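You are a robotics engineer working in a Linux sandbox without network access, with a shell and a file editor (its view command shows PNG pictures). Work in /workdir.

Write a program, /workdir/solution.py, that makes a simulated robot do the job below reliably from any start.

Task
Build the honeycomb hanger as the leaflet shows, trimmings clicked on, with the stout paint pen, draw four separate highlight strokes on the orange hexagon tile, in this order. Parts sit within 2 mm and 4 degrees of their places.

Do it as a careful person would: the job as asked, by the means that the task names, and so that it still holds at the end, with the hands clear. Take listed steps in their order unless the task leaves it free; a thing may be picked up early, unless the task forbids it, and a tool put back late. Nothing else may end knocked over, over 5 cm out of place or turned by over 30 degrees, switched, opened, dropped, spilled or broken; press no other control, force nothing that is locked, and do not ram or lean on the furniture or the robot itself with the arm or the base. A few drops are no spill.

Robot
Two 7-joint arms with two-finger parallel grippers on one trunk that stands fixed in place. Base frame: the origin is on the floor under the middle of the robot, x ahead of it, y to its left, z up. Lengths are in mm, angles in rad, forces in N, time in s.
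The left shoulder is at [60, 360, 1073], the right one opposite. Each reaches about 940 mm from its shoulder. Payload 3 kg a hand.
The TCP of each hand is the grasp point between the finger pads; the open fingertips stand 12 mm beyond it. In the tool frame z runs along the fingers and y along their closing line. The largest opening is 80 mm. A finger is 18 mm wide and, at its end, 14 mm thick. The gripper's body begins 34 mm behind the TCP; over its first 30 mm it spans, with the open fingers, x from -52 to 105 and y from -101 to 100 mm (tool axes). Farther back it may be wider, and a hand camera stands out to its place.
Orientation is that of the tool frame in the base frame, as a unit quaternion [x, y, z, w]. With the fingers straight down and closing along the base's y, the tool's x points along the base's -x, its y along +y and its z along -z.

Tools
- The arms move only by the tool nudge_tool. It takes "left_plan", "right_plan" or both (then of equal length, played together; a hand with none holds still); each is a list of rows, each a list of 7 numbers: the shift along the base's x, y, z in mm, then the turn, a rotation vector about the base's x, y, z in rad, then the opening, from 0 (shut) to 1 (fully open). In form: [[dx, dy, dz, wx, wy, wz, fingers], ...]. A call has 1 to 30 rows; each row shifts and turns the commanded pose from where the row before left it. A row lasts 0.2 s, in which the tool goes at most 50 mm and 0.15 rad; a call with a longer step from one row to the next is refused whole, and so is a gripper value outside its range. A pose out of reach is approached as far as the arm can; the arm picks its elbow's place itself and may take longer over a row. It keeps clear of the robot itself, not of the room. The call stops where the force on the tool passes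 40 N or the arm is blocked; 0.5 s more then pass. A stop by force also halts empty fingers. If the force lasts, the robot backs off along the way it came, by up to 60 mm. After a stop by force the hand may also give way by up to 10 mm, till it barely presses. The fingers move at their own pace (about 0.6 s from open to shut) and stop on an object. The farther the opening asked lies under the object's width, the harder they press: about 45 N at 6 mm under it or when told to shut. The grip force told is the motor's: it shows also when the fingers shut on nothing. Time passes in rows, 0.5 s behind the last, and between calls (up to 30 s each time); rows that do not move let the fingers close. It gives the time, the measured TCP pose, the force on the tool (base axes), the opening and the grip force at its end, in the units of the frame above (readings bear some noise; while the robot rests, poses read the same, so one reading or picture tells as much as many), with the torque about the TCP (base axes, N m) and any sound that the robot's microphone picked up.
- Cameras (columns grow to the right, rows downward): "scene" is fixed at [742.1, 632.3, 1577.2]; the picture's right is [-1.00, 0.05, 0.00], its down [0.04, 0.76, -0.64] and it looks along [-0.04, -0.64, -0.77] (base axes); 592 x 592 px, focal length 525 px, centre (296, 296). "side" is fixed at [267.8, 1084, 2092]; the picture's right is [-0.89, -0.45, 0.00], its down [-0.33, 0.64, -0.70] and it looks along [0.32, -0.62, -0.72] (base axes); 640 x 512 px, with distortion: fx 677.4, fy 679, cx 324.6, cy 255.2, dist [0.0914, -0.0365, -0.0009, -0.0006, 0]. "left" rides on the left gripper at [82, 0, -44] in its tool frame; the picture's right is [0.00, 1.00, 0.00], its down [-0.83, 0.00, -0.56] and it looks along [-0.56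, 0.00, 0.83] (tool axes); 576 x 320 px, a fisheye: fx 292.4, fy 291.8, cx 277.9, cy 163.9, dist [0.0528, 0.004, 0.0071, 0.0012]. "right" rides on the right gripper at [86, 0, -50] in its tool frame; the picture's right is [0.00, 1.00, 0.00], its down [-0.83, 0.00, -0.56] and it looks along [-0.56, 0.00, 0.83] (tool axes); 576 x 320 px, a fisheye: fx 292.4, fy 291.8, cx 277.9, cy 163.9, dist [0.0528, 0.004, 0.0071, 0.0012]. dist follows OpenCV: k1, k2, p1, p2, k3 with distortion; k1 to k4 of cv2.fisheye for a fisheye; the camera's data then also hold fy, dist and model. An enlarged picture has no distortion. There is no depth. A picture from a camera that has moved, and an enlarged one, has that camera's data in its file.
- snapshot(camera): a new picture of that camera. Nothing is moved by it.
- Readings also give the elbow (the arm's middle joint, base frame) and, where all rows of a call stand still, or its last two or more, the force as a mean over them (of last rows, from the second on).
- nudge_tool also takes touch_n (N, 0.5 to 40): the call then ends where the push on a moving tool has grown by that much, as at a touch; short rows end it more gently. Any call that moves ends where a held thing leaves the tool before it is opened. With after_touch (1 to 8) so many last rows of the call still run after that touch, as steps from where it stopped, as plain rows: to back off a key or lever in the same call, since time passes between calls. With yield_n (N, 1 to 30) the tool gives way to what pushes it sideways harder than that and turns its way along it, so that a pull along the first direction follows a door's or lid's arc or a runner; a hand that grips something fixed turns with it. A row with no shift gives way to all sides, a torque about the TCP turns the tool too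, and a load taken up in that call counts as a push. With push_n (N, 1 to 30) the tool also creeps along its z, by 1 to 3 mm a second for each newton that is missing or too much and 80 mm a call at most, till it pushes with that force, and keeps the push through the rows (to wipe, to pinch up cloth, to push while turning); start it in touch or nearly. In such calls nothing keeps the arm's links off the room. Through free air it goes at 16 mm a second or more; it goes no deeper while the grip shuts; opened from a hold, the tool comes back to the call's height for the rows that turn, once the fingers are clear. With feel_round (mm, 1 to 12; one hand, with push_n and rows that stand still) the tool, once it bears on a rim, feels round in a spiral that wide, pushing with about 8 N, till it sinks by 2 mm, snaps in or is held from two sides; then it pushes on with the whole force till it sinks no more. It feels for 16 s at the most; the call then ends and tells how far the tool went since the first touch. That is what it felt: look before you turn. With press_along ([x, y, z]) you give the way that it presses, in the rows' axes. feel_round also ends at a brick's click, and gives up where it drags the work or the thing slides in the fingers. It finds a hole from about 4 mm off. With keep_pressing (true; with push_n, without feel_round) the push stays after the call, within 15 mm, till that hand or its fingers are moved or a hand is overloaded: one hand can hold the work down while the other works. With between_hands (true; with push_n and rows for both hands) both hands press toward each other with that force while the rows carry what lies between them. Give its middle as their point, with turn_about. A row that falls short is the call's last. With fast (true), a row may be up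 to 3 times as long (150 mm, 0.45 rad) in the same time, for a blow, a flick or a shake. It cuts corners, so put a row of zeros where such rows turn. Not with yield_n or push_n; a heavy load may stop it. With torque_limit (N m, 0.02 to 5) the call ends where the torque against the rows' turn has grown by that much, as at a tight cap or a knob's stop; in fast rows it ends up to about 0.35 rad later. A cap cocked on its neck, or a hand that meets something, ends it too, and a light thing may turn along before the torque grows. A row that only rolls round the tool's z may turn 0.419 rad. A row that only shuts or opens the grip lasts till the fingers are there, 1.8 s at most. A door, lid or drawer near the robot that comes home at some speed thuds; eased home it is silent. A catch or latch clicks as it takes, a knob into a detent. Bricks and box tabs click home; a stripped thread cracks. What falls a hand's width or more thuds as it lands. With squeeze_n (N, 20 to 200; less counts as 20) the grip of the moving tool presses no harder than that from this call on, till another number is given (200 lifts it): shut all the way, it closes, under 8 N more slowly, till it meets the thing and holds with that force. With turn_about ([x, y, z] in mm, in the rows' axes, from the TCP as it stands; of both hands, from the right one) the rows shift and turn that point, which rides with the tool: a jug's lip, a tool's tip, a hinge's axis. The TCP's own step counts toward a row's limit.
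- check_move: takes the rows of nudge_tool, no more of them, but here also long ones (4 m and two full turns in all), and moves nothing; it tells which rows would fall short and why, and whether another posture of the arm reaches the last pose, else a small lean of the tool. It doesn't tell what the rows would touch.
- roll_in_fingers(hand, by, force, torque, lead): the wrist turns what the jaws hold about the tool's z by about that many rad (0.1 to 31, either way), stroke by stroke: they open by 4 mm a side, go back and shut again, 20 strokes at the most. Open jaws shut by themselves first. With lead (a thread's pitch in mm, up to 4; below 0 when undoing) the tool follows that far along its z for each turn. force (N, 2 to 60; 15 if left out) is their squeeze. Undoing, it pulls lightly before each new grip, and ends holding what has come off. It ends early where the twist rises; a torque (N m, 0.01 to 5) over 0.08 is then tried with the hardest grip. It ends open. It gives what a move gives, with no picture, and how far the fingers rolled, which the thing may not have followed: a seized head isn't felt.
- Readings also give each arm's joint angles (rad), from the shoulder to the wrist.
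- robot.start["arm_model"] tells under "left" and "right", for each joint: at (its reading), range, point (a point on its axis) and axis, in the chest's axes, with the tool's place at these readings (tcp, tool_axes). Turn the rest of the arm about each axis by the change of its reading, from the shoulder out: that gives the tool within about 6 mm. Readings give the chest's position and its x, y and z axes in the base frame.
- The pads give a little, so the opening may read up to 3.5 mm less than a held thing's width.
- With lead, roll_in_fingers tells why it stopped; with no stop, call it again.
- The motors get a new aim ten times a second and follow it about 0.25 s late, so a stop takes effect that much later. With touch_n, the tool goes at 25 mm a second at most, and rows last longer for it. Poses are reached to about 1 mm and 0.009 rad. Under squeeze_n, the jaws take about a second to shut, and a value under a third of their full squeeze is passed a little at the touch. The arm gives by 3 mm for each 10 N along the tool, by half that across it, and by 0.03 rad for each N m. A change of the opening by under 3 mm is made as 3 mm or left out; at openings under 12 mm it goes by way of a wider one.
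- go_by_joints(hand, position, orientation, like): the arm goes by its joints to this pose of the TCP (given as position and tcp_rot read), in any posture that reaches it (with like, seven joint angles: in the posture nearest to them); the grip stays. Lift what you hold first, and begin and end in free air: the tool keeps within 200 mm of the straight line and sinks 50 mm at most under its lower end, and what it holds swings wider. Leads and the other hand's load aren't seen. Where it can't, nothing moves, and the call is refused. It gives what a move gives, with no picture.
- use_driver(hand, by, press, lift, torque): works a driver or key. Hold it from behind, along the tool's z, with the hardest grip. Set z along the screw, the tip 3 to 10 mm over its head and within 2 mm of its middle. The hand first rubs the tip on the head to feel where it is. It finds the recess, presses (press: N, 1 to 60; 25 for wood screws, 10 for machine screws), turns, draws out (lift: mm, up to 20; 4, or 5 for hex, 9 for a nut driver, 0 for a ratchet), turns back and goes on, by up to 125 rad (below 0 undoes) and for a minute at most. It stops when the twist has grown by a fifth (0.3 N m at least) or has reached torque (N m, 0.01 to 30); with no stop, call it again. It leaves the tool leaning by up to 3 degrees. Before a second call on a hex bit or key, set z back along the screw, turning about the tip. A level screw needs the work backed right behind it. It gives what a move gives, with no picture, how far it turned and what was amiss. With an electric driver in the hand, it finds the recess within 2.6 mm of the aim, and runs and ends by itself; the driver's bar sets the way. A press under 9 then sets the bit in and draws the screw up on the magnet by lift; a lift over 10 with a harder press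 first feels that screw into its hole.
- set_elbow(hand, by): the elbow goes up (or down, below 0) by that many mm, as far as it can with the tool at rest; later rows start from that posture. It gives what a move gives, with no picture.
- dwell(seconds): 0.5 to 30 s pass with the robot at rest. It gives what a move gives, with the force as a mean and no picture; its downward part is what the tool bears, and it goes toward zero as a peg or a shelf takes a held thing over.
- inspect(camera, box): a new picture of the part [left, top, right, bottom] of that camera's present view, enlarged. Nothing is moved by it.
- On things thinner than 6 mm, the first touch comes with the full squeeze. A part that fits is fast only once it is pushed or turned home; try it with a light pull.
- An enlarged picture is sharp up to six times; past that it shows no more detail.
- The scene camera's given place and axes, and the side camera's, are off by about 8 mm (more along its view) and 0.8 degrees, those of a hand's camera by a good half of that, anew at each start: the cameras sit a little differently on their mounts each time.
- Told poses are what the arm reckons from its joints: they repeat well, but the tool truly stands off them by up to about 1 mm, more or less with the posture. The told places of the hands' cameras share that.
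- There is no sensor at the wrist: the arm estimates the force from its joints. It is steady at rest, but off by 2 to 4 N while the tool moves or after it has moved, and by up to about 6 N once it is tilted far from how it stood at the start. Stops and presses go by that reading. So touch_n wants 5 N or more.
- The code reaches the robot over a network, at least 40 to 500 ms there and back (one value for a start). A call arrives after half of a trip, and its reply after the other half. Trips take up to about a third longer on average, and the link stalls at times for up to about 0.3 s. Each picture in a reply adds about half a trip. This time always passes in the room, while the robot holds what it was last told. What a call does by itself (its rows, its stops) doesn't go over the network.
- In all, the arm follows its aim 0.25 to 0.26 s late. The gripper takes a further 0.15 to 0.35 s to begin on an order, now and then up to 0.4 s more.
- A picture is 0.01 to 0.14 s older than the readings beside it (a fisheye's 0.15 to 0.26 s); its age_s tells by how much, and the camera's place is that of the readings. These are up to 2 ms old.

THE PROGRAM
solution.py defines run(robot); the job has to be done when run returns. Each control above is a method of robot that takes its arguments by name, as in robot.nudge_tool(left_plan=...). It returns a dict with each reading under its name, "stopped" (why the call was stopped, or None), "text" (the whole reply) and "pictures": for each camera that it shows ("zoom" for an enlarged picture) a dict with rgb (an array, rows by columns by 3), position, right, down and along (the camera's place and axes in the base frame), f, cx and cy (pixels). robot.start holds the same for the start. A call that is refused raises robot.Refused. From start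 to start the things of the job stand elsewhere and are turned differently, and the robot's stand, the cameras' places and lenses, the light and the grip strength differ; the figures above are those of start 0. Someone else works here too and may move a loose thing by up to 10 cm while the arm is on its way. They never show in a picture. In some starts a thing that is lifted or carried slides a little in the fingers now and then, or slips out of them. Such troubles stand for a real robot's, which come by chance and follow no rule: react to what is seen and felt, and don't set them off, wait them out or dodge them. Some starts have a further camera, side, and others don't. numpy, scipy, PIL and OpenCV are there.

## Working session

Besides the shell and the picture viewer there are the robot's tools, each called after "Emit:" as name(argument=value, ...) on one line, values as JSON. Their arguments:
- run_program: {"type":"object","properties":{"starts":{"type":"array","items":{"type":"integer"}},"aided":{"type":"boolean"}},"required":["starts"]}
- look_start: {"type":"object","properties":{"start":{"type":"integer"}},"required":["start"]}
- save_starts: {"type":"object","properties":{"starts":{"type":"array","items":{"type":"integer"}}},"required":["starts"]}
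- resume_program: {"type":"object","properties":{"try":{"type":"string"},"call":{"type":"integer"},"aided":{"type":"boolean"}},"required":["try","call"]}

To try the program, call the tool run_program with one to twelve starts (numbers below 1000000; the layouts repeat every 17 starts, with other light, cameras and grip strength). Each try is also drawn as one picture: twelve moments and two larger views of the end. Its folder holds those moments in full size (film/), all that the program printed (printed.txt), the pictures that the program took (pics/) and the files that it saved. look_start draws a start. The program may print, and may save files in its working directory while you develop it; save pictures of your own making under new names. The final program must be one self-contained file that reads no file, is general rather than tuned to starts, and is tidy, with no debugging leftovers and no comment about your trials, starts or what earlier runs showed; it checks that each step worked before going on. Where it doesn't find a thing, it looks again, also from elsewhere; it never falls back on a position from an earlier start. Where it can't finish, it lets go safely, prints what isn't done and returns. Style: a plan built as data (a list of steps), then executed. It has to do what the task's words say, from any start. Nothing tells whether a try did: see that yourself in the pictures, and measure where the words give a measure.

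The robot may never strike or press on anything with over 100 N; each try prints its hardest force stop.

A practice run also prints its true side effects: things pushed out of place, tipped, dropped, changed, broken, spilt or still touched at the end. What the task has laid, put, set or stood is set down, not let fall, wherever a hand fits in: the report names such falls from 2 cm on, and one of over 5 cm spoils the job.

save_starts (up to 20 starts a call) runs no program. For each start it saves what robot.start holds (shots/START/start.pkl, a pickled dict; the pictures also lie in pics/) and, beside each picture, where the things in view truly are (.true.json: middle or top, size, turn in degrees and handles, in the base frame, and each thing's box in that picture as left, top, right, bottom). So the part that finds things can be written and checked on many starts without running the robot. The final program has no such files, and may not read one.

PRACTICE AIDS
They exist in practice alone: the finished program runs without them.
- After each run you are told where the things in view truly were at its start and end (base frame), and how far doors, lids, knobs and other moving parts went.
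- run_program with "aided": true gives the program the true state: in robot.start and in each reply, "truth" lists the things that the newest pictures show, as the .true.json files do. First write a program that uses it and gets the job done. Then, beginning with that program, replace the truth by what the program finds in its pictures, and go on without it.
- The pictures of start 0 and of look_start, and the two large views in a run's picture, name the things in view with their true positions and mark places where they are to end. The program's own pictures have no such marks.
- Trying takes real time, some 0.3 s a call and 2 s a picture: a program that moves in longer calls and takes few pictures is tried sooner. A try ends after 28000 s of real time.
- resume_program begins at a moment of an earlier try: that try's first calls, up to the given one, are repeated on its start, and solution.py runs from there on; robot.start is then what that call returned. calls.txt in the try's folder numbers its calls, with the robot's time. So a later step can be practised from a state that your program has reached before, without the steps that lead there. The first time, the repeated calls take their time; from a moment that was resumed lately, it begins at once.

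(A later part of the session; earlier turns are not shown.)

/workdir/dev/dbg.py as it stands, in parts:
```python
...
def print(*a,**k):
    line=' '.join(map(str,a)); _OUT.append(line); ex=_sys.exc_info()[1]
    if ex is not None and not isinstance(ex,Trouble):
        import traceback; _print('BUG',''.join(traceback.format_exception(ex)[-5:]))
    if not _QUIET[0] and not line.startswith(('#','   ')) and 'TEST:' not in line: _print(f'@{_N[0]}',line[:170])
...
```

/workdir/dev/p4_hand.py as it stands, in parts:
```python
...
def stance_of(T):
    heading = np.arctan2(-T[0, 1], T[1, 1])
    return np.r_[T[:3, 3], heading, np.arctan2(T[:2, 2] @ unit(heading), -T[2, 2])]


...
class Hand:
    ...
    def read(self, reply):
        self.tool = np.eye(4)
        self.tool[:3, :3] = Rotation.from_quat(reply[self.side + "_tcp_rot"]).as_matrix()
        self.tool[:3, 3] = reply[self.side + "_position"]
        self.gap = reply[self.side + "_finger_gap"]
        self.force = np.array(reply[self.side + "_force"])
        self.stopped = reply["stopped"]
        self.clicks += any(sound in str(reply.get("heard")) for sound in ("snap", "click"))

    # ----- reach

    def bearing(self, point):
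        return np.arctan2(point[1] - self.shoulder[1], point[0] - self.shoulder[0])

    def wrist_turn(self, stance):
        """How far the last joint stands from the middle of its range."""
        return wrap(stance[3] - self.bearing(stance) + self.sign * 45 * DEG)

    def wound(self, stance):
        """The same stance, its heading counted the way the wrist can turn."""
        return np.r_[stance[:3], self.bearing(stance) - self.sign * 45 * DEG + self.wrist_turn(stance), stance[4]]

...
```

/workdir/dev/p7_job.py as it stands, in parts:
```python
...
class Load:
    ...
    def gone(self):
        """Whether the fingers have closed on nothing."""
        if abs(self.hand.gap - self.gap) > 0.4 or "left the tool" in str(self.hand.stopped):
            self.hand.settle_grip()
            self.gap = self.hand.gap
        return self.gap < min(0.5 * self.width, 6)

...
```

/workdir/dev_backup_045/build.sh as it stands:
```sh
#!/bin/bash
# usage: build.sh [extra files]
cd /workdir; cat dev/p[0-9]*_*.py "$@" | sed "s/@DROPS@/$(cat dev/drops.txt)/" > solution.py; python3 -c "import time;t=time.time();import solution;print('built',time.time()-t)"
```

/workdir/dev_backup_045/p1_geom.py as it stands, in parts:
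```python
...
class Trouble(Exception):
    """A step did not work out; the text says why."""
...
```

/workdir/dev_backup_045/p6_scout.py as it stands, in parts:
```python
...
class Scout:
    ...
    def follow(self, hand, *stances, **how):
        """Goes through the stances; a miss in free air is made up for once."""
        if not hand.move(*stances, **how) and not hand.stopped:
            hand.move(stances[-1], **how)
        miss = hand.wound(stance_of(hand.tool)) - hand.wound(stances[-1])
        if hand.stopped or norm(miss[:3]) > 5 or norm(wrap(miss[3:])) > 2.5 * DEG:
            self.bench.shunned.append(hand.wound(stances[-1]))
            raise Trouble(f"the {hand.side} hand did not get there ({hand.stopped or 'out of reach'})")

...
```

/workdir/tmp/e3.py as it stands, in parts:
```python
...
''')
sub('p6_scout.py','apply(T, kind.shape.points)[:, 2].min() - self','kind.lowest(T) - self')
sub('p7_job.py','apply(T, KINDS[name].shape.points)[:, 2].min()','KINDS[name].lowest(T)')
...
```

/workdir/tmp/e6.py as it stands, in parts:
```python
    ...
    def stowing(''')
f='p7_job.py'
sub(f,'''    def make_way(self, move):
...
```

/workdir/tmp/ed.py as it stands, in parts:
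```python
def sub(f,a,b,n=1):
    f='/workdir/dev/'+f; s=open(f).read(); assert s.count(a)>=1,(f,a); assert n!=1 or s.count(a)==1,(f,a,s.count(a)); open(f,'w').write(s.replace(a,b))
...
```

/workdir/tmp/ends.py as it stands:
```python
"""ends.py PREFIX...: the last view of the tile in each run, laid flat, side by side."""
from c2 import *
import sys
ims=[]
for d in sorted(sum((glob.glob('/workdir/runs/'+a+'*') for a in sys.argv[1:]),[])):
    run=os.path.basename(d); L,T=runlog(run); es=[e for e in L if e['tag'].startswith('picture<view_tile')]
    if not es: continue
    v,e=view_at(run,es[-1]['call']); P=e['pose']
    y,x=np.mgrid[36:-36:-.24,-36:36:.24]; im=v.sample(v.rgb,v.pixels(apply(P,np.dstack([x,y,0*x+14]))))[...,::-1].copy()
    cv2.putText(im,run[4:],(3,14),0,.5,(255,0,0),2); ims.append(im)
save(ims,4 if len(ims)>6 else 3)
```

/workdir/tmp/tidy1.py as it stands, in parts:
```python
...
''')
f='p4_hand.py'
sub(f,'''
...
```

```bash
cd /workdir && cat dev/drops.txt | wc -c && grep -n "view_tile\|draw" runs/046_start2003/debug.txt | cut -c1-190 | head -50; cd tmp && python3 ends.py 046
```

```text
0
1:#1 t2 park<withdraw<attempt l 7r  -> [ 450.2  400.5 1049.2] [-0.1  0.1] gap 80.0 0 F [-0.1  0.2  0.5]  
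2:#2 t4 park<withdraw<attempt r 6r  -> [ 449.9 -399.4 1050.2] [0.  0.1] gap 80.0 0 F [-0.4  1.3 -0.3]  
264:#259 t450 take<fetch_pen<draw r 1r  -> [ 680.1 -351.2  886. ] [36.4 15. ] gap 28.5 0 F [1.7 0.2 1.8]  
265:#260 t453 take<fetch_pen<draw r 9r {'touch_n': 10} -> [ 680.4 -350.6  855.7] [36.4 15. ] gap 28.5 0 F [-1.8 -0.4  2.1]  
269:#264 t458 fetch_pen<draw<attempt r 7r  -> [ 679.8 -350.7  906.6] [36.4 15. ] gap 15.7 36 F [1.1 1.1 0.9]  
271:#266 t464 carry<fetch_pen<draw r 26r  -> [741.   90.3 902.2] [-12.3  14.9] gap 15.7 37 F [ 1.2 -2.5  0.2]  
273:#268 t466 view_tile<wrapped<draw r 4r  -> [744.4  88.1 890.3] [-12.9  14.8] gap 15.7 37 F [ 0.6 -0.3  1.4]  
274:#269 L100 measure_load<check_pen<view_tile r pen q0.88 n0 [744.3  88.  783.6] yaw-72.9 lean0.0 d0.1 err(fwd,left,up) [-0.71 -0.17 -0.36] 0.0 0.1s
275:#270 L101 sight<sight_frame<view_tile r frame q0.89 n0 [699.8  98.1 740.3] yaw77.4 lean0.5 d0.9 err(fwd,left,up) [-1.06  0.23  0.27] 0.4 0.2s
276:#271 L102 view_tile<wrapped<draw r orange q0.99 n0 [733.1  91.  745.7] yaw77.3 lean0.0 d0.6 err(fwd,left,up) [-0.91 -0.17 -0.25] 0.3 0.1s
277:#272 t470 draw<attempt<run r 4r  -> [726.7  78.4 879. ] [-12.9  14.9] gap 15.7 36 F [ 1.6 -1.9  1.2]  
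278:#273 t471 approach<_approach<draw r 3r  -> [726.5  78.5 876. ] [-12.9  14.9] gap 15.7 36 F [ 1.9 -2.6  1.9]  
279:#274 t472 approach<_approach<draw r 4r  -> [726.7  79.3 872.4] [-12.9  15. ] gap 15.7 37 F [ 2.4 -1.4  1.7]  
280:#275 t474 approach<_approach<draw r 4r  -> [726.3  80.  869.3] [-12.8  14.5] gap 15.7 37 F [ 1.9 -1.   0.6]  
282:#276 t477 lower<draw<attempt r 16r {'touch_n': 5} -> [726.2  80.1 866.6] [-12.8  14.5] gap 15.7 36 F [ 1.2 -0.7  1.3] TOUCH 
283:#277 t483 draw<attempt<run r 28r  -> [731.8 102.5 875.1] [-12.9  15. ] gap 15.7 37 F [ 3.2 -0.7 -1.2]  
284:#278 t485 view_tile<wrapped<draw r 5r  -> [742.7  87.8 890.5] [-12.9  15. ] gap 15.7 36 F [ 1.1 -1.   1.1]  
285:#279 L103 measure_load<check_pen<view_tile r pen q0.88 n0 [742.5  87.1 783.9] yaw-72.9 lean0.3 d0.6 err(fwd,left,up) [-0.46 -0.04 -0.14] 0.0 0.1s
286:#280 L104 sight<sight_frame<view_tile r frame q0.82 n0 [699.9  99.1 740. ] yaw77.1 lean0.2 d1.0 err(fwd,left,up) [-1.18  1.21 -0.02] 0.1 0.2s
287:#281 L105 view_tile<wrapped<draw r orange q0.99 n0 [732.9  91.9 745.9] yaw77.3 lean0.2 d0.4 err(fwd,left,up) [-1.24  0.59 -0.12] 0.3 0.1s
288:#282 t488 draw<attempt<run r 4r  -> [734.4  78.5 878.7] [-12.9  14.9] gap 15.7 37 F [ 1.9 -0.8  1.6]  
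289:#283 t490 approach<_approach<draw r 3r  -> [734.6  78.2 875.3] [-12.9  14.9] gap 15.7 37 F [ 2.  -3.2  0.9]  
290:#284 t491 approach<_approach<draw r 3r  -> [734.   79.5 873. ] [-12.9  15.2] gap 15.7 36 F [ 1.5 -1.2  0. ]  
291:#285 t492 approach<_approach<draw r 4r  -> [734.9  78.9 868.9] [-12.8  14.4] gap 15.7 37 F [ 1.8 -2.7 -0.7]  
293:#286 t495 lower<draw<attempt r 15r {'touch_n': 5} -> [734.7  78.9 866.6] [-12.8  14.4] gap 15.7 37 F [ 0.  -0.9  1.3] TOUCH 
294:#287 t501 draw<attempt<run r 28r  -> [739.3 102.1 874.5] [-13.   15.2] gap 15.7 37 F [ 0.9 -1.5  0.2]  
295:#288 t503 view_tile<wrapped<draw r 5r  -> [742.7  89.3 890.4] [-13.   15.2] gap 15.7 36 F [0.8 0.  0.8]  
296:#289 L106 measure_load<check_pen<view_tile r pen q0.87 n0 [742.9  88.5 783.8] yaw-73.0 lean0.4 d0.3 err(fwd,left,up) [ 0.01 -0.52 -0.22] 0.0 0.1s
297:#290 L107 sight<sight_frame<view_tile r frame q0.95 n0 [700.2  98.2 740.4] yaw77.3 lean0.4 d1.0 err(fwd,left,up) [-0.71  0.38  0.4 ] 0.3 0.2s
298:#291 L108 view_tile<wrapped<draw r orange q0.99 n0 [733.5  91.2 746.1] yaw77.3 lean0.0 d0.6 err(fwd,left,up) [-0.52  0.09  0.08] 0.3 0.1s
299:#292 t506 draw<attempt<run r 4r  -> [742.8  76.6 879.3] [-13.   15.2] gap 15.7 37 F [ 0.8 -2.2  0.2]  
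300:#293 t507 approach<_approach<draw r 3r  -> [742.4  76.9 876.2] [-13.   15.2] gap 15.7 36 F [ 3.  -3.1  1.4]  
301:#294 t509 approach<_approach<draw r 4r  -> [742.9  76.5 872.7] [-12.9  14.9] gap 15.7 37 F [ 0.8 -0.2  2.4]  
302:#295 t510 approach<_approach<draw r 4r  -> [742.5  77.5 869.4] [-12.8  14.4] gap 15.7 36 F [ 2.4 -0.7  2.5]  
304:#296 t514 lower<draw<attempt r 16r {'touch_n': 5} -> [742.9  77.3 866.5] [-13.2  14.8] gap 15.7 37 F [ 1.2 -1.2  1. ] TOUCH 
305:#297 t520 draw<attempt<run r 28r  -> [748.3 100.5 874.4] [-12.9  15.2] gap 15.7 37 F [ 0.  -0.6  0. ]  
306:#298 t522 view_tile<wrapped<draw r 5r  -> [743.1  88.7 890.9] [-12.7  15.2] gap 15.7 37 F [ 2.4 -1.5  2.6]  
307:#299 L109 measure_load<check_pen<view_tile r pen q0.87 n0 [743.2  88.  784.3] yaw-72.7 lean0.3 d0.1 err(fwd,left,up) [-0.78 -0.18  0.29] 0.0 0.1s
308:#300 L110 sight<sight_frame<view_tile r frame q0.98 n0 [700.5  98.4 739.9] yaw77.3 lean0.2 d0.6 err(fwd,left,up) [-0.42  0.69 -0.06] 0.3 0.2s
309:#301 L111 view_tile<wrapped<draw r orange q0.99 n0 [733.8  91.4 746. ] yaw77.3 lean0.1 d0.5 err(fwd,left,up) [-0.25  0.38  0.01] 0.3 0.1s
310:#302 t525 draw<attempt<run r 4r  -> [751.5  75.2 879. ] [-12.9  15.2] gap 15.7 37 F [3.  0.8 1.7]  
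311:#303 t526 approach<_approach<draw r 3r  -> [751.5  75.2 875.8] [-12.9  15.2] gap 15.7 36 F [ 2.5 -1.7  1.5]  
312:#304 t528 approach<_approach<draw r 4r  -> [749.9  75.5 872.4] [-12.8  14.8] gap 15.7 37 F [ 0.5 -0.5  2.4]  
313:#305 t529 approach<_approach<draw r 3r  -> [751.5  75.  869.5] [-12.8  14.7] gap 15.7 37 F [ 1.7 -1.   0.6]  
315:#306 t532 lower<draw<attempt r 16r {'touch_n': 5} -> [751.2  75.1 866.7] [-12.7  14.8] gap 15.7 36 F [-0.1 -2.2  2.7] TOUCH 
316:#307 t538 draw<attempt<run r 28r  -> [756.5  99.6 874.9] [-12.7  15.2] gap 15.7 37 F [ 2.  -0.4  1.3]  
317:#308 t540 view_tile<wrapped<draw r 5r  -> [744.6  89.4 890.9] [-12.7  15.2] gap 15.7 37 F [ 1.6 -1.3 -0.1]  
318:#309 L112 measure_load<check_pen<view_tile r pen q0.88 n0 [744.7  88.7 784.3] yaw-72.7 lean0.3 d0.0 err(fwd,left,up) [-0.23 -0.32  0.31] 0.0 0.1s
319:#310 L113 sight<sight_frame<view_tile r frame q0.99 n0 [700.4  98.1 740.2] yaw77.4 lean0.3 d0.4 err(fwd,left,up) [-0.51  0.31  0.16] 0.4 0.1s
320:#311 L114 view_tile<wrapped<draw r orange q0.99 n0 [733.7  91.2 746.3] yaw77.3 lean0.1 d0.6 err(fwd,left,up) [-0.31  0.14  0.28] 0.3 0.1s
```

View /workdir/tmp/a.png

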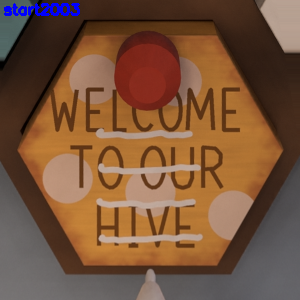

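```bash
cd /workdir/tmp && python3 - <<'EOF'
from ed import *
sub('p6_scout.py',"""        miss = hand.wound(stance_of(hand.tool)) - hand.wound(stances[-1])
        if hand.stopped or""","""        if hand.slipped():
            raise Trouble(f"the {hand.side} hand lost its hold")
        miss = hand.wound(stance_of(hand.tool)) - hand.wound(stances[-1])
        if hand.stopped or""")
sub('p4_hand.py',"""    # ----- reach
""","""    def slipped(self):
        \"\"\"Whether the last call ended because the load left the fingers.\"\"\"
        return "left the tool" in str(self.stopped)

    # ----- reach
""")
sub('p7_job.py',"""or "left the tool" in str(self.hand.stopped):""","""or self.hand.slipped():""")
EOF
cd .. && echo "1 scramble tilt42 tilt30 tilt42" > dev/drops.txt && dev/build.sh dev/dbg.py
```

```text
built 0.5925612449645996
```

Emit:
run_program(starts=[3000,3001,3002,3003,3004,3005], aided=true)

```text
start 3000: the program ran to its end; ended at 638 s after 394 calls; force stops 0; side effects: none; picture: runs/047_start3000/film.png
truly, at the start (base frame, mm): honeycomb frame middle [837.0, -68.0, 753.0], turned -85.0 degrees; teal hexagon tile middle [665.0, -336.0, 747.0], turned -167.0 degrees; orange hexagon tile middle [752.0, 300.0, 747.0], turned -167.0 degrees; white hexagon tile middle [757.0, 184.0, 747.0], turned 153.0 degrees; red bead middle [585.0, 131.0, 747.0], turned 169.0 degrees; small sunflower middle [612.0, -91.0, 747.0], turned 113.0 degrees; gingham bow middle [773.0, -497.0, 748.0], turned -57.0 degrees; resin bee middle [658.0, 18.0, 747.0], turned -129.0 degrees; stout paint pen middle [772.0, -359.0, 811.0], turned -102.0 degrees; pen stand middle [771.0, -359.0, 763.0], turned -102.0 degrees
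truly, at the end (base frame, mm): honeycomb frame middle [667.0, -38.0, 753.0], turned -180.0 degrees; teal hexagon tile middle [726.0, -19.0, 753.0], turned 180.0 degrees; orange hexagon tile middle [667.0, 15.0, 753.0], turned -180.0 degrees; white hexagon tile middle [608.0, -19.0, 753.0], turned 120.0 degrees; red bead middle [667.0, -7.0, 767.0], turned 169.0 degrees; small sunflower middle [608.0, -19.0, 768.0], turned 36.0 degrees; gingham bow middle [667.0, -52.0, 768.0], turned -180.0 degrees; resin bee middle [726.0, -19.0, 768.0], turned 179.0 degrees; stout paint pen middle [654.0, -479.0, 812.0], turned -137.0 degrees; pen stand middle [653.0, -480.0, 763.0], turned -87.0 degrees
@132 scrambled; pen tilts (42,)
@394 left []

start 3001: the program ran to its end; ended at 850 s after 472 calls; force stops 0; side effects: none; picture: runs/047_start3001/film.png
truly, at the start (base frame, mm): honeycomb frame middle [734.0, 28.0, 753.0], turned -59.0 degrees; teal hexagon tile middle [851.0, -399.0, 747.0], turned -86.0 degrees; orange hexagon tile middle [608.0, 238.0, 747.0], turned -172.0 degrees; white hexagon tile middle [758.0, 362.0, 747.0], turned 123.0 degrees; red bead middle [740.0, 205.0, 747.0], turned 23.0 degrees; small sunflower middle [617.0, -218.0, 747.0], turned 85.0 degrees; gingham bow middle [922.0, -239.0, 748.0], turned 45.0 degrees; resin bee middle [641.0, 336.0, 747.0], turned -179.0 degrees; stout paint pen middle [748.0, -247.0, 811.0], turned -97.0 degrees; pen stand middle [747.0, -248.0, 763.0], turned -97.0 degrees
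truly, at the end (base frame, mm): honeycomb frame middle [680.0, 9.0, 753.0], turned -52.0 degrees; teal hexagon tile middle [629.0, 44.0, 753.0], turned 8.0 degrees; orange hexagon tile middle [639.0, -24.0, 753.0], turned -52.0 degrees; white hexagon tile middle [702.0, -49.0, 753.0], turned 128.0 degrees; red bead middle [656.0, -10.0, 767.0], turned 52.0 degrees; small sunflower middle [702.0, -49.0, 768.0], turned -18.0 degrees; gingham bow middle [691.0, 17.0, 768.0], turned -54.0 degrees; resin bee middle [629.0, 44.0, 768.0], turned -52.0 degrees; stout paint pen middle [713.0, -201.0, 812.0], turned -178.0 degrees; pen stand middle [712.0, -201.0, 763.0], turned -89.0 degrees
truly, parts that move: top drawer tower drawer slides from 0 (shut) to 304 (open) mm: 0 at the start, 0 to 0 on the way, 0 at the end
@134 scrambled; pen tilts (42,)
@208 lay the white tile into the frame: the left hand lost its hold
@209 the white tile fell
@396 draw stroke 1: the pen has slid in the fingers
@472 left []

start 3002: the program ran to its end; ended at 800 s after 425 calls; force stops 0; side effects: none; picture: runs/047_start3002/film.png
truly, at the start (base frame, mm): honeycomb frame middle [714.0, -55.0, 753.0], turned 123.0 degrees; teal hexagon tile middle [652.0, -351.0, 747.0], turned -162.0 degrees; orange hexagon tile middle [816.0, 357.0, 747.0], turned -153.0 degrees; white hexagon tile middle [793.0, 202.0, 747.0], turned -105.0 degrees; red bead middle [690.0, 213.0, 747.0], turned 160.0 degrees; small sunflower middle [791.0, -305.0, 747.0], turned 104.0 degrees; gingham bow middle [897.0, -88.0, 748.0], turned -17.0 degrees; resin bee middle [677.0, 164.0, 747.0], turned 169.0 degrees; stout paint pen middle [792.0, -377.0, 811.0], turned -95.0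 degrees; pen stand middle [791.0, -378.0, 763.0], turned -95.0 degrees
truly, at the end (base frame, mm): honeycomb frame middle [693.0, -34.0, 753.0], turned -142.0 degrees; teal hexagon tile middle [728.0, 17.0, 753.0], turned -142.0 degrees; orange hexagon tile middle [660.0, 7.0, 753.0], turned -142.0 degrees; white hexagon tile middle [634.0, -55.0, 753.0], turned -82.0 degrees; red bead middle [674.0, -10.0, 767.0], turned 42.0 degrees; small sunflower middle [634.0, -56.0, 768.0], turned 111.0 degrees; gingham bow middle [701.0, -45.0, 768.0], turned -142.0 degrees; resin bee middle [727.0, 17.0, 768.0], turned -141.0 degrees; stout paint pen middle [761.0, -393.0, 812.0], turned -133.0 degrees; pen stand middle [759.0, -395.0, 763.0], turned -101.0 degrees
truly, parts that move: top drawer tower drawer slides from 0 (shut) to 304 (open) mm: 0 at the start, 0 to 0 on the way, 0 at the end; second drawer tower drawer slides from 0 (shut) to 304 (open) mm: 0 at the start, 0 to 0 on the way, 0 at the end
@134 scrambled; pen tilts (42,)
@425 left []

start 3003: the program ran to its end; ended at 815 s after 488 calls; force stops 0; side effects: none; picture: runs/047_start3003/film.png
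truly, at the start (base frame, mm): honeycomb frame middle [826.0, 153.0, 753.0], turned -2.0 degrees; teal hexagon tile middle [644.0, -283.0, 747.0], turned 54.0 degrees; orange hexagon tile middle [703.0, 447.0, 747.0], turned -77.0 degrees; white hexagon tile middle [634.0, 100.0, 747.0], turned 72.0 degrees; red bead middle [665.0, 204.0, 747.0], turned -89.0 degrees; small sunflower middle [747.0, 17.0, 747.0], turned 17.0 degrees; gingham bow middle [867.0, -160.0, 748.0], turned 80.0 degrees; resin bee middle [803.0, 300.0, 747.0], turned 95.0 degrees; stout paint pen middle [859.0, -332.0, 811.0], turned -68.0 degrees
truly, at the end (base frame, mm): honeycomb frame middle [624.0, 78.0, 753.0], turned 126.0 degrees; teal hexagon tile middle [674.0, 41.0, 753.0], turned 67.0 degrees; orange hexagon tile middle [667.0, 109.0, 753.0], turned 126.0 degrees; white hexagon tile middle [605.0, 138.0, 753.0], turned -174.0 degrees; red bead middle [649.0, 96.0, 767.0], turned -120.0 degrees; small sunflower middle [605.0, 137.0, 768.0], turned 53.0 degrees; gingham bow middle [613.0, 70.0, 768.0], turned 126.0 degrees; resin bee middle [674.0, 41.0, 768.0], turned 125.0 degrees; stout paint pen middle [747.0, -310.0, 812.0], turned -84.0 degrees; pen stand middle [747.0, -312.0, 763.0], turned -56.0 degrees
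@57 scramble: the fingers did not close on the bow
@137 scrambled; pen tilts (30,)
@196 lay the orange tile into the frame: the orange tile slipped out of the fingers
@196 the orange tile fell
@331 click the bee on: the left hand lost its hold
@332 the bee fell
@488 left []

start 3004: the program ran to its end; ended at 942 s after 555 calls; force stops 0; side effects: none; picture: runs/047_start3004/film.png
truly, at the start (base frame, mm): honeycomb frame middle [812.0, -81.0, 753.0], turned 14.0 degrees; teal hexagon tile middle [768.0, -273.0, 747.0], turned -173.0 degrees; orange hexagon tile middle [823.0, 304.0, 747.0], turned 94.0 degrees; white hexagon tile middle [805.0, 198.0, 747.0], turned -50.0 degrees; red bead middle [587.0, -93.0, 747.0], turned 28.0 degrees; small sunflower middle [607.0, -159.0, 747.0], turned 164.0 degrees; gingham bow middle [659.0, 147.0, 748.0], turned -93.0 degrees; resin bee middle [610.0, 236.0, 747.0], turned -117.0 degrees; stout paint pen middle [828.0, -373.0, 811.0], turned -55.0 degrees; pen stand middle [827.0, -374.0, 763.0], turned -55.0 degrees
truly, at the end (base frame, mm): honeycomb frame middle [669.0, -3.0, 753.0], turned -4.0 degrees; teal hexagon tile middle [608.0, -18.0, 753.0], turned -124.0 degrees; orange hexagon tile middle [666.0, -56.0, 753.0], turned -4.0 degrees; white hexagon tile middle [727.0, -26.0, 753.0], turned -64.0 degrees; red bead middle [667.0, -34.0, 767.0], turned 28.0 degrees; small sunflower middle [726.0, -26.0, 768.0], turned 176.0 degrees; gingham bow middle [670.0, 10.0, 768.0], turned -4.0 degrees; resin bee middle [609.0, -18.0, 768.0], turned -4.0 degrees; stout paint pen middle [686.0, -313.0, 812.0], turned -77.0 degrees; pen stand middle [686.0, -314.0, 763.0],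 turned -70.0 degrees
@134 scrambled; pen tilts (42,)
@555 left []

start 3005: the program ran to its end; ended at 804 s after 413 calls; force stops 0; side effects: none; picture: runs/047_start3005/film.png
truly, at the start (base frame, mm): honeycomb frame middle [742.0, 99.0, 753.0], turned -157.0 degrees; teal hexagon tile middle [884.0, -133.0, 747.0], turned 80.0 degrees; orange hexagon tile middle [772.0, 361.0, 747.0], turned 2.0 degrees; white hexagon tile middle [661.0, 413.0, 747.0], turned -1.0 degrees; red bead middle [665.0, 279.0, 747.0], turned 123.0 degrees; small sunflower middle [673.0, -347.0, 747.0], turned 15.0 degrees; gingham bow middle [733.0, -123.0, 748.0], turned 79.0 degrees; resin bee middle [804.0, 261.0, 747.0], turned -51.0 degrees; stout paint pen middle [764.0, -249.0, 811.0], turned -80.0 degrees; pen stand middle [763.0, -250.0, 763.0], turned -80.0 degrees
truly, at the end (base frame, mm): honeycomb frame middle [690.0, -19.0, 753.0], turned 158.0 degrees; teal hexagon tile middle [752.0, -25.0, 753.0], turned 38.0 degrees; orange hexagon tile middle [710.0, 30.0, 753.0], turned 158.0 degrees; white hexagon tile middle [643.0, 20.0, 753.0], turned -22.0 degrees; red bead middle [702.0, 9.0, 767.0], turned 121.0 degrees; small sunflower middle [643.0, 21.0, 768.0], turned 50.0 degrees; gingham bow middle [685.0, -32.0, 768.0], turned 157.0 degrees; resin bee middle [752.0, -24.0, 768.0], turned 157.0 degrees; stout paint pen middle [686.0, -446.0, 812.0], turned -127.0 degrees; pen stand middle [685.0, -446.0, 763.0], turned -69.0 degrees
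@135 scrambled; pen tilts (42,)
@413 left []
```

```bash
cd /workdir && cat > tmp/chk.py <<'EOF'
"""chk.py PREFIX: per run, the shifts made after the scramble, and the number of pen touches."""
import glob,sys,re,os
for d in sorted(glob.glob('/workdir/runs/'+sys.argv[1]+'*')):
    s=open(d+'/debug.txt').read(); s=s.split('scrambled; pen')[-1]
    mv=re.findall(r'(?:MOVE|PUSH) (\w+)',s); t=len(re.findall(r'lower<draw',s)); th=len(re.findall(r'lower<thread',s))
    last=[l for l in s.split('\n') if 'view_tile' in l and '->' in l]
    F=max([max(abs(float(x)) for x in m.split()) for m in re.findall(r' F \[([^\]]*)\]',s)])
    print(os.path.basename(d),'moves',' '.join(mv),'| pen touches',t,'threads',th,'maxF',F,last and last[-1].split('] [')[1].split(']')[0])
EOF
python3 tmp/chk.py 047; cd tmp; python3 ends.py 047
```

```text
047_start3000 moves frame bee | pen touches 4 threads 7 maxF 4.0 91.3 42.5
047_start3001 moves frame bee bow | pen touches 4 threads 8 maxF 3.6 37.8 42.6
047_start3002 moves frame bead bow | pen touches 4 threads 8 maxF 4.6 128.  42.
047_start3003 moves sunflower frame white frame bee bow | pen touches 4 threads 8 maxF 4.9 35.8 31.2
047_start3004 moves teal frame sunflower bee bee bee bee bee bee bee bee bee bee | pen touches 4 threads 8 maxF 3.7 85.9 42.3
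047_start3005 moves frame teal | pen touches 4 threads 8 maxF 5.2 68.3 42.1
```

View /workdir/tmp/a.png

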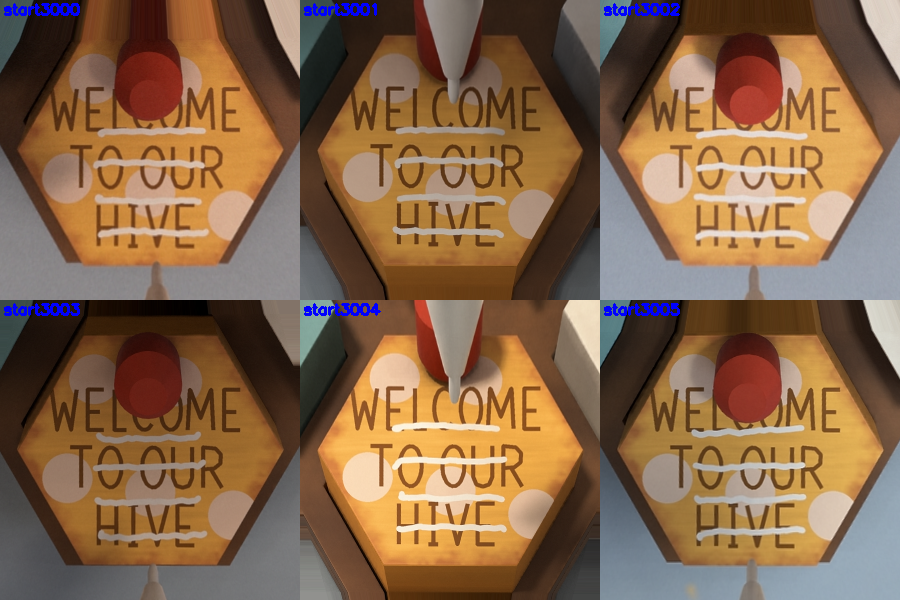

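```bash
cd /workdir; awk '/MOVE bee/{f=1} f' <(sed -n '/scrambled; pen/,$p' runs/047_start3004/debug.txt) | grep -E "MOVE| bee |FALLEN|shift" | cut -c1-215 | head -64
```

```text
   MOVE bee right heading131 Grip(heading=3.141592653589793, width=17, tips=4.3, x=0.0, y=0.0, tilt=0.20943951023931956, rough=False) lift0 -> [ 685.   -400.    741.31]
#307 t561 travel<take<shift r 22r  -> [ 673.7 -396.5  823.9] [131.1  12.1] gap 31.0 0 F [-0.8 -1.3 -0.1]  
#308 L108 sight<take<shift r bee q0.96 n0 [ 672.7 -395.9  740.7] yaw-48.7 lean0.1 d0.9 err(fwd,left,up) [0.24 0.2  0.72] 0.3 0.2s
#309 t562 take<shift<_logged_shift r 1r  -> [ 672.8 -395.3  789. ] [131.  12.] gap 31.0 0 F [-0.8 -0.8  0.9]  
#310 t565 take<shift<_logged_shift r 9r {'touch_n': 10} -> [ 672.9 -396.   758.6] [131.  12.] gap 31.0 0 F [-0.9 -0.9  0.7]  
#311 L109 sight<take<shift r bee q0.97 n0 [ 673.2 -396.2  740.4] yaw-49.1 lean0.3 d0.7 err(fwd,left,up) [-0.27 -0.08  0.38] -0.1 0.1s
#312 t567 grip<take<shift r 5r  -> [ 672.9 -396.1  758.7] [131.  12.] gap 17.4 42 F [-0.8 -1.   0.7]  
#313 t568 shift<_logged_shift<make_way r 2r  -> [ 685.  -400.1  758.6] [131.   12.1] gap 17.4 43 F [-1.  -0.7 -0.1]  
#314 t570 shift<_logged_shift<make_way r 2r  -> [ 685.  -400.3  758.8] [131.  12.] gap 17.4 43 F [-0.9 -0.8 -0.2]  
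#315 t572 grip<let_go<shift r 5r  -> [ 685.  -400.3  758.8] [131.  12.] gap 30.4 0 F [-0.9 -0.7 -0.3]  
#316 t573 let_go<shift<_logged_shift r 6r  -> [ 685.1 -400.2  824.2] [131.1  12.1] gap 30.4 0 F [-0.3 -1.1 -0.5]  
#317 L110 sight<shift<_logged_shift r bee q0.97 n0 [ 684.8 -400.2  740.7] yaw-48.4 lean0.1 d0.8 err(fwd,left,up) [-0.05  0.3   0.75] -0.4 0.2s
   MOVE bee right heading132 Grip(heading=3.141592653589793, width=17, tips=4.3, x=0.0, y=0.0, tilt=0.20943951023931956, rough=False) lift0 -> [ 685.   -400.    741.31]
#318 t576 travel<take<shift r 3r  -> [ 684.7 -400.   916.5] [131.   11.9] gap 30.4 0 F [-0.6 -1.7 -0.1]  
#319 t578 travel<take<shift r 6r  -> [ 684.9 -399.8  823.3] [131.5  12. ] gap 30.4 0 F [ 0.1 -1.1  0.4]  
#320 L111 sight<take<shift r bee q0.97 n0 [ 684.9 -400.1  740.7] yaw-48.4 lean0.2 d0.2 err(fwd,left,up) [-0.02  0.1   0.66] -0.4 0.2s
#321 t579 take<shift<_logged_shift r 1r  -> [ 685.2 -400.   788.6] [131.5  12. ] gap 30.4 0 F [-0.1 -1.3 -0.7]  
#322 t582 take<shift<_logged_shift r 9r {'touch_n': 10} -> [ 684.8 -400.6  758.5] [131.5  12. ] gap 30.4 0 F [-0.3 -2.5  1. ]  
#323 L112 sight<take<shift r bee q0.97 n0 [ 685.6 -400.4  740.6] yaw-48.8 lean0.3 d0.7 err(fwd,left,up) [-0.68 -0.16  0.56] -0.8 0.1s
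#324 t584 grip<take<shift r 5r  -> [ 684.8 -400.7  758.7] [131.5  12. ] gap 17.1 42 F [-0.1 -2.7  1.1]  
#325 t585 shift<_logged_shift<make_way r 2r  -> [ 684.8 -400.7  758.7] [131.5  12. ] gap 17.1 42 F [-0.3 -2.5  1.1]  
#326 t586 shift<_logged_shift<make_way r 2r  -> [ 684.8 -400.7  758.8] [131.5  12. ] gap 17.1 43 F [-0.1 -2.6  1.3]  
#327 t588 grip<let_go<shift r 5r  -> [ 685.5 -400.4  758.6] [131.5  12. ] gap 30.1 0 F [-0.9 -2.8  0. ]  
#328 t590 let_go<shift<_logged_shift r 6r  -> [ 685.2 -400.2  823.7] [131.6  12. ] gap 30.1 0 F [-0.1 -1.2 -0.9]  
#329 L113 sight<shift<_logged_shift r bee q0.98 n0 [ 685.8 -400.4  740.9] yaw-46.9 lean0.1 d0.4 err(fwd,left,up) [-0.14  0.46  0.93] 0.1 0.2s
#332 L114 sight<take<fetch r bee q0.95 n0 [ 685.6 -400.2  740.8] yaw-46.8 lean0.0 d0.3 err(fwd,left,up) [0.13 0.44 0.81] 0.2 0.1s
   MOVE bee right heading133 Grip(heading=3.141592653589793, width=17, tips=4.3, x=0.0, y=0.0, tilt=0.20943951023931956, rough=False) lift0 -> [ 685.   -400.    741.31]
#333 t596 travel<take<shift r 3r  -> [ 685.  -400.7  916.5] [133.3   0.1] gap 30.1 0 F [ 0.1 -1.1 -0.9]  
#334 t597 travel<take<shift r 6r  -> [ 684.9 -400.7  823.3] [133.3  12.1] gap 30.1 0 F [-0.1 -1.9 -0.7]  
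#335 L115 sight<take<shift r bee q0.96 n0 [ 685.5 -400.4  740.8] yaw-46.7 lean0.2 d0.2 err(fwd,left,up) [0.12 0.64 0.82] 0.3 0.2s
#336 t599 take<shift<_logged_shift r 1r  -> [ 685.1 -400.   788.3] [133.3  12.1] gap 30.1 0 F [-0.2 -1.2 -0.5]  
#337 t601 take<shift<_logged_shift r 9r {'touch_n': 10} -> [ 685.7 -400.3  758.7] [133.3  12. ] gap 30.1 0 F [-0.4 -1.3 -0.4]  
#338 L116 sight<take<shift r bee q0.97 n0 [ 686.2 -400.7  740.6] yaw-47.1 lean0.2 d0.8 err(fwd,left,up) [-0.61  0.31  0.56] -0.1 0.2s
#339 t604 grip<take<shift r 5r  -> [ 685.6 -400.3  758.6] [133.3  12. ] gap 17.1 43 F [-0.6 -1.3 -0.3]  
#340 t605 shift<_logged_shift<make_way r 2r  -> [ 685.2 -399.3  758.5] [133.3  12. ] gap 17.1 42 F [-0.4 -1.5  0.1]  
#341 t606 shift<_logged_shift<make_way r 2r  -> [ 685.2 -399.4  758.5] [133.3  12. ] gap 17.1 43 F [-0.3 -1.4  0.2]  
#342 t608 grip<let_go<shift r 5r  -> [ 685.2 -399.4  758.5] [133.3  12. ] gap 30.1 0 F [-0.6 -1.6  0.2]  
#343 t610 let_go<shift<_logged_shift r 6r  -> [ 684.7 -399.5  823.3] [133.2  12. ] gap 30.1 0 F [ 0.2 -1.8 -0.9]  
#344 L117 sight<shift<_logged_shift r bee q0.97 n0 [ 685.1 -399.7  740.8] yaw-46.2 lean0.1 d0.8 err(fwd,left,up) [ 0.16 -0.29  0.85] -0.2 0.2s
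   MOVE bee right heading134 Grip(heading=3.141592653589793, width=17, tips=4.3, x=0.0, y=0.0, tilt=0.20943951023931956, rough=False) lift0 -> [ 685.   -400.    741.31]
#345 t612 travel<take<shift r 3r  -> [ 684.8 -399.5  916.5] [133.2  12. ] gap 30.1 0 F [-0.6 -1.6 -0.8]  
#346 t614 travel<take<shift r 6r  -> [ 685.4 -399.4  824.1] [133.8  12.1] gap 30.1 0 F [-0.6 -1.8 -0.6]  
#347 L118 sight<take<shift r bee q0.96 n0 [ 685.2 -399.3  740.5] yaw-46.1 lean0.2 d0.5 err(fwd,left,up) [ 0.37 -0.59  0.55] -0.1 0.2s
#348 t615 take<shift<_logged_shift r 1r  -> [ 685.4 -400.2  788.5] [133.8  12.1] gap 30.1 0 F [-0.3 -2.  -0.2]  
#349 t618 take<shift<_logged_shift r 9r {'touch_n': 10} -> [ 685.4 -399.6  758.2] [133.8  12. ] gap 30.1 0 F [-0.5 -0.6  0.3]  
#350 L119 sight<take<shift r bee q0.97 n0 [ 685.6 -399.8  740.4] yaw-46.3 lean0.2 d0.7 err(fwd,left,up) [-0.28 -0.58  0.41] -0.3 0.1s
#351 t620 grip<take<shift r 5r  -> [ 685.3 -399.7  758.3] [133.8  12. ] gap 17.1 43 F [-0.5 -0.7  0.5]  
#352 t621 shift<_logged_shift<make_way r 2r  -> [ 685.6 -400.5  758.2] [133.8  12.1] gap 17.1 43 F [-0.5 -0.5  0.2]  
#353 t622 shift<_logged_shift<make_way r 2r  -> [ 685.6 -400.4  758.2] [133.8  12.1] gap 17.1 42 F [-0.6 -0.5  0.2]  
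#354 t624 grip<let_go<shift r 5r  -> [ 685.6 -400.4  758.2] [133.8  12.1] gap 30.1 0 F [-0.6 -0.5  0.1]  
#355 t626 let_go<shift<_logged_shift r 6r  -> [ 684.8 -400.9  823.3] [133.7  12.1] gap 30.1 0 F [-0.2 -1.8 -0.7]  
#356 L120 sight<shift<_logged_shift r bee q0.97 n0 [ 685.3 -400.6  740.9] yaw-46.3 lean0.2 d0.7 err(fwd,left,up) [ 0.05 -0.5   0.89] -0.3 0.2s
   MOVE bee right heading134 Grip(heading=3.141592653589793, width=17, tips=4.3, x=0.0, y=0.0, tilt=0.20943951023931956, rough=False) lift0 -> [ 685.   -400.    741.31]
#357 t628 travel<take<shift r 3r  -> [ 685.4 -400.4  916.5] [133.7  12. ] gap 30.1 0 F [-0.7 -0.1 -0.9]  
#358 t630 travel<take<shift r 6r  -> [ 686.  -399.9  824.1] [133.8  11.9] gap 30.1 0 F [-1.5 -1.3 -0.7]  
#359 L121 sight<take<shift r bee q0.97 n0 [ 685.6 -400.2  740.8] yaw-46.2 lean0.2 d0.5 err(fwd,left,up) [ 0.13 -0.98  0.77] -0.2 0.1s
#360 t632 take<shift<_logged_shift r 1r  -> [ 685.6 -400.   788.3] [133.8  11.9] gap 30.1 0 F [ 0.1 -0.3  0.9]  
#361 t634 take<shift<_logged_shift r 9r {'touch_n': 10} -> [ 685.2 -400.7  758.2] [133.8  11.9] gap 30.1 0 F [-1.8 -1.5 -0.1]  
#362 L122 sight<take<shift r bee q0.97 n0 [ 685.9 -400.7  740.3] yaw-46.4 lean0.3 d0.8 err(fwd,left,up) [-0.46 -0.84  0.31] -0.4 0.1s
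#363 t637 grip<take<shift r 5r  -> [ 685.2 -400.7  758.3] [133.8  11.9] gap 17.1 43 F [-1.8 -1.5 -0.1]  
#364 t638 shift<_logged_shift<make_way r 2r  -> [ 685.2 -400.7  758.3] [133.8  11.9] gap 17.1 43 F [-1.7 -1.5 -0.2]  
#365 t639 shift<_logged_shift<make_way r 2r  -> [ 685.2 -400.7  758.3] [133.8  11.9] gap 17.1 42 F [-1.7 -1.5 -0.2]  
#366 t641 grip<let_go<shift r 5r  -> [ 684.8 -399.8  758.4] [133.8  11.9] gap 30.1 0 F [-1.5 -2.1  0. ]  
#367 t643 let_go<shift<_logged_shift r 6r  -> [ 684.6 -400.5  823.4] [133.8  12. ] gap 30.1 0 F [-0.1 -1.9 -0.2]  
```

```bash
cd /workdir/tmp && cat plan1.py | head -50; cat synth.py; python3 plan1.py > plan_before.txt 2>&1; cut -c1-170 plan_before.txt
```

```text
from common import *
import time
class R: pass
def hands():
    r=R(); r.start=pickle.load(open('/workdir/shots/0/start.pkl','rb')); return [Hand(r,s) for s in('left','right')]
def bench_for(s):
    f=f'/workdir/tmp/bench{s%17}.pkl'; b=Bench(740)
    if os.path.exists(f): b.outline,b.sides,b.leaflet=pickle.load(open(f,'rb'))
    else:
        b.lay_out([Chart(mkview(e),740) for e in load(SURV[s%17][1])]); pickle.dump((b.outline,b.sides,b.leaflet),open(f,'wb'))
    for k,T in truth(s).items(): b.at[k]=T
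    return b
def show(m,b):
    A=b.at[m.name]; return '%s[%s h%d t%d%s lift%d] (%d,%d)->(%d,%d) turn %d'%(m.name,m.hold.hand.side[0],wrap(m.hold.stance[3])/DEG,m.hold.grip.tilt/DEG,' ROUGH'*m.hold.grip.rough,m.lift,*A[:2,3],*m.goal[:2,3],wrap(yaw_of(m.goal)-yaw_of(A))/DEG)
def simulate(b,H,say=print):
    P=Planner(H,b); n=0
    for _ in range(8):
        m=P.frame_move()
        if m is None: break
        say('   ',show(m,b)); b.put(m.name,m.goal); n+=1
        if m.name=='frame': break
    for k in ('orange','white','teal','bead','sunflower','bee','bow'):
        for _ in range(6):
            pair=P.mounting(k)
            if pair: break
            m=P.way_for(k)
            if m is None: raise Trouble('stuck at '+k)
            say('   ',show(m,b)); b.put(m.name,m.goal); n+=1
        else: raise Trouble('loop at '+k)
        a,c=pair; load_=(k,inv(tool_pose(a.stance))@b.at[k]); lift=42
        b.forget(k); rt=P.route(a.hand,a.stance,raised(c.stance,lift-SEATS[k][2,3]),a.stance[2]+np.array(LIFTS),a.grip.width,load_)
        if rt[0][2]>a.stance[2]+50: say('      carry',k,'high',int(rt[0][2]-a.stance[2]))
        b.put(k,b.seat(k)); b.mounted=b.mounted|{k}
    assert P.drawing()
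    return n
if __name__=='__main__':
    H=hands()
    for s in range(17):
        b=bench_for(s); t=time.time()
        near=-b.outline[np.argmin(b.outline[:,0])][2]*-1
        print(s,'near %d'%near,'sides',np.round(b.sides),'leaflet',b.leaflet[0][:2,3].round(),round(yaw_of(b.leaflet[0])/DEG),round(b.leaflet[1]))
        try: simulate(b,H)
        except Trouble as e: print('   FAIL',e)
        print('    %.1fs'%(time.time()-t))
from plan1 import *
import collections
H=hands(); B=[bench_for(s) for s in range(17)]
def gaps(b):
    out={}
    for k in b.at:
        if k=='pen': continue
        d=b.distances(b.footprint(k),b.group(k)); out[k]=(min(v for n,v in d.items() if n not in('leaflet','room')),d['leaflet'],max((b.footprint(k)[:,:2]@b.outline[:,:2].T+b.outline[:,2]+b.footprint(k)[:,3:]).max(1)))
    return out
def case(seed,gap=18):
    rng=np.random.default_rng(seed); b0=B[rng.integers(17)]; b=Bench(740); b.outline,b.sides,b.leaflet=b0.outline,b0.sides,b0.leaflet
    for k in ['frame','stand','orange','white','teal','bow','sunflower','bee','bead']:
        for _ in range(500):
            T0=B[rng.integers(17)].at[k]; xy=T0[:2,3]+rng.normal(0,25,2)
            T=pose(*xy,740,rng.uniform(-np.pi,np.pi)); o=b.supposing(k,T); f=o.footprint(k); d=o.distances(f,{k})
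            if min(norm(xy-h.shoulder[:2]) for h in H)<875 and min(v for n,v in d.items() if n!='room')>gap and o.on_table(f+[0,0,0,5]): break
        b.put(k,T)
        if k=='stand': b.put('pen',T@pose(z=PEN_FOOT))
    return b
if __name__=='__main__':
    if len(sys.argv)==1:
        G=[gaps(b) for b in B]
        for k in G[0]: print(k,'gap',np.sort([round(g[k][0]) for g in G])[:4],'leaflet',np.sort([round(g[k][1]) for g in G])[:3],'edge',np.sort([round(-g[k][2]) for g in G])[:3],'reach',np.sort([round(min(norm(b.at[k][:2,3]-h.shoulder[:2]) for h in H)) for b in B])[-3:])
    elif len(sys.argv)==2:
        b=case(int(sys.argv[1])); print({k:(*T[:2,3].round().astype(int).tolist(),round(yaw_of(T)/DEG)) for k,T in b.at.items()}, b.leaflet[0][:2,3].round()); print(simulate(b,H))
    else:
        for seed in range(int(sys.argv[1]),int(sys.argv[2])):
            b=case(seed); t=time.time()
            try: r=simulate(b,H,lambda *a:0)
            except (Trouble,AssertionError) as e: r='FAIL '+repr(e)
            print(seed,r,'%.0fs'%(time.time()-t),flush=True)
Traceback (most recent call last):
  File "/workdir/tmp/plan1.py", line 1, in <module>
    from common import *
  File "/workdir/tmp/common.py", line 3, in <module>
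    from mont import mont
  File "/workdir/tmp/mont.py", line 2, in <module>
    d=glob.glob('/workdir/runs/'+sys.argv[1]+'*')[0]; ims=[]
                                 ~~~~~~~~^^^
IndexError: list index out of range
```

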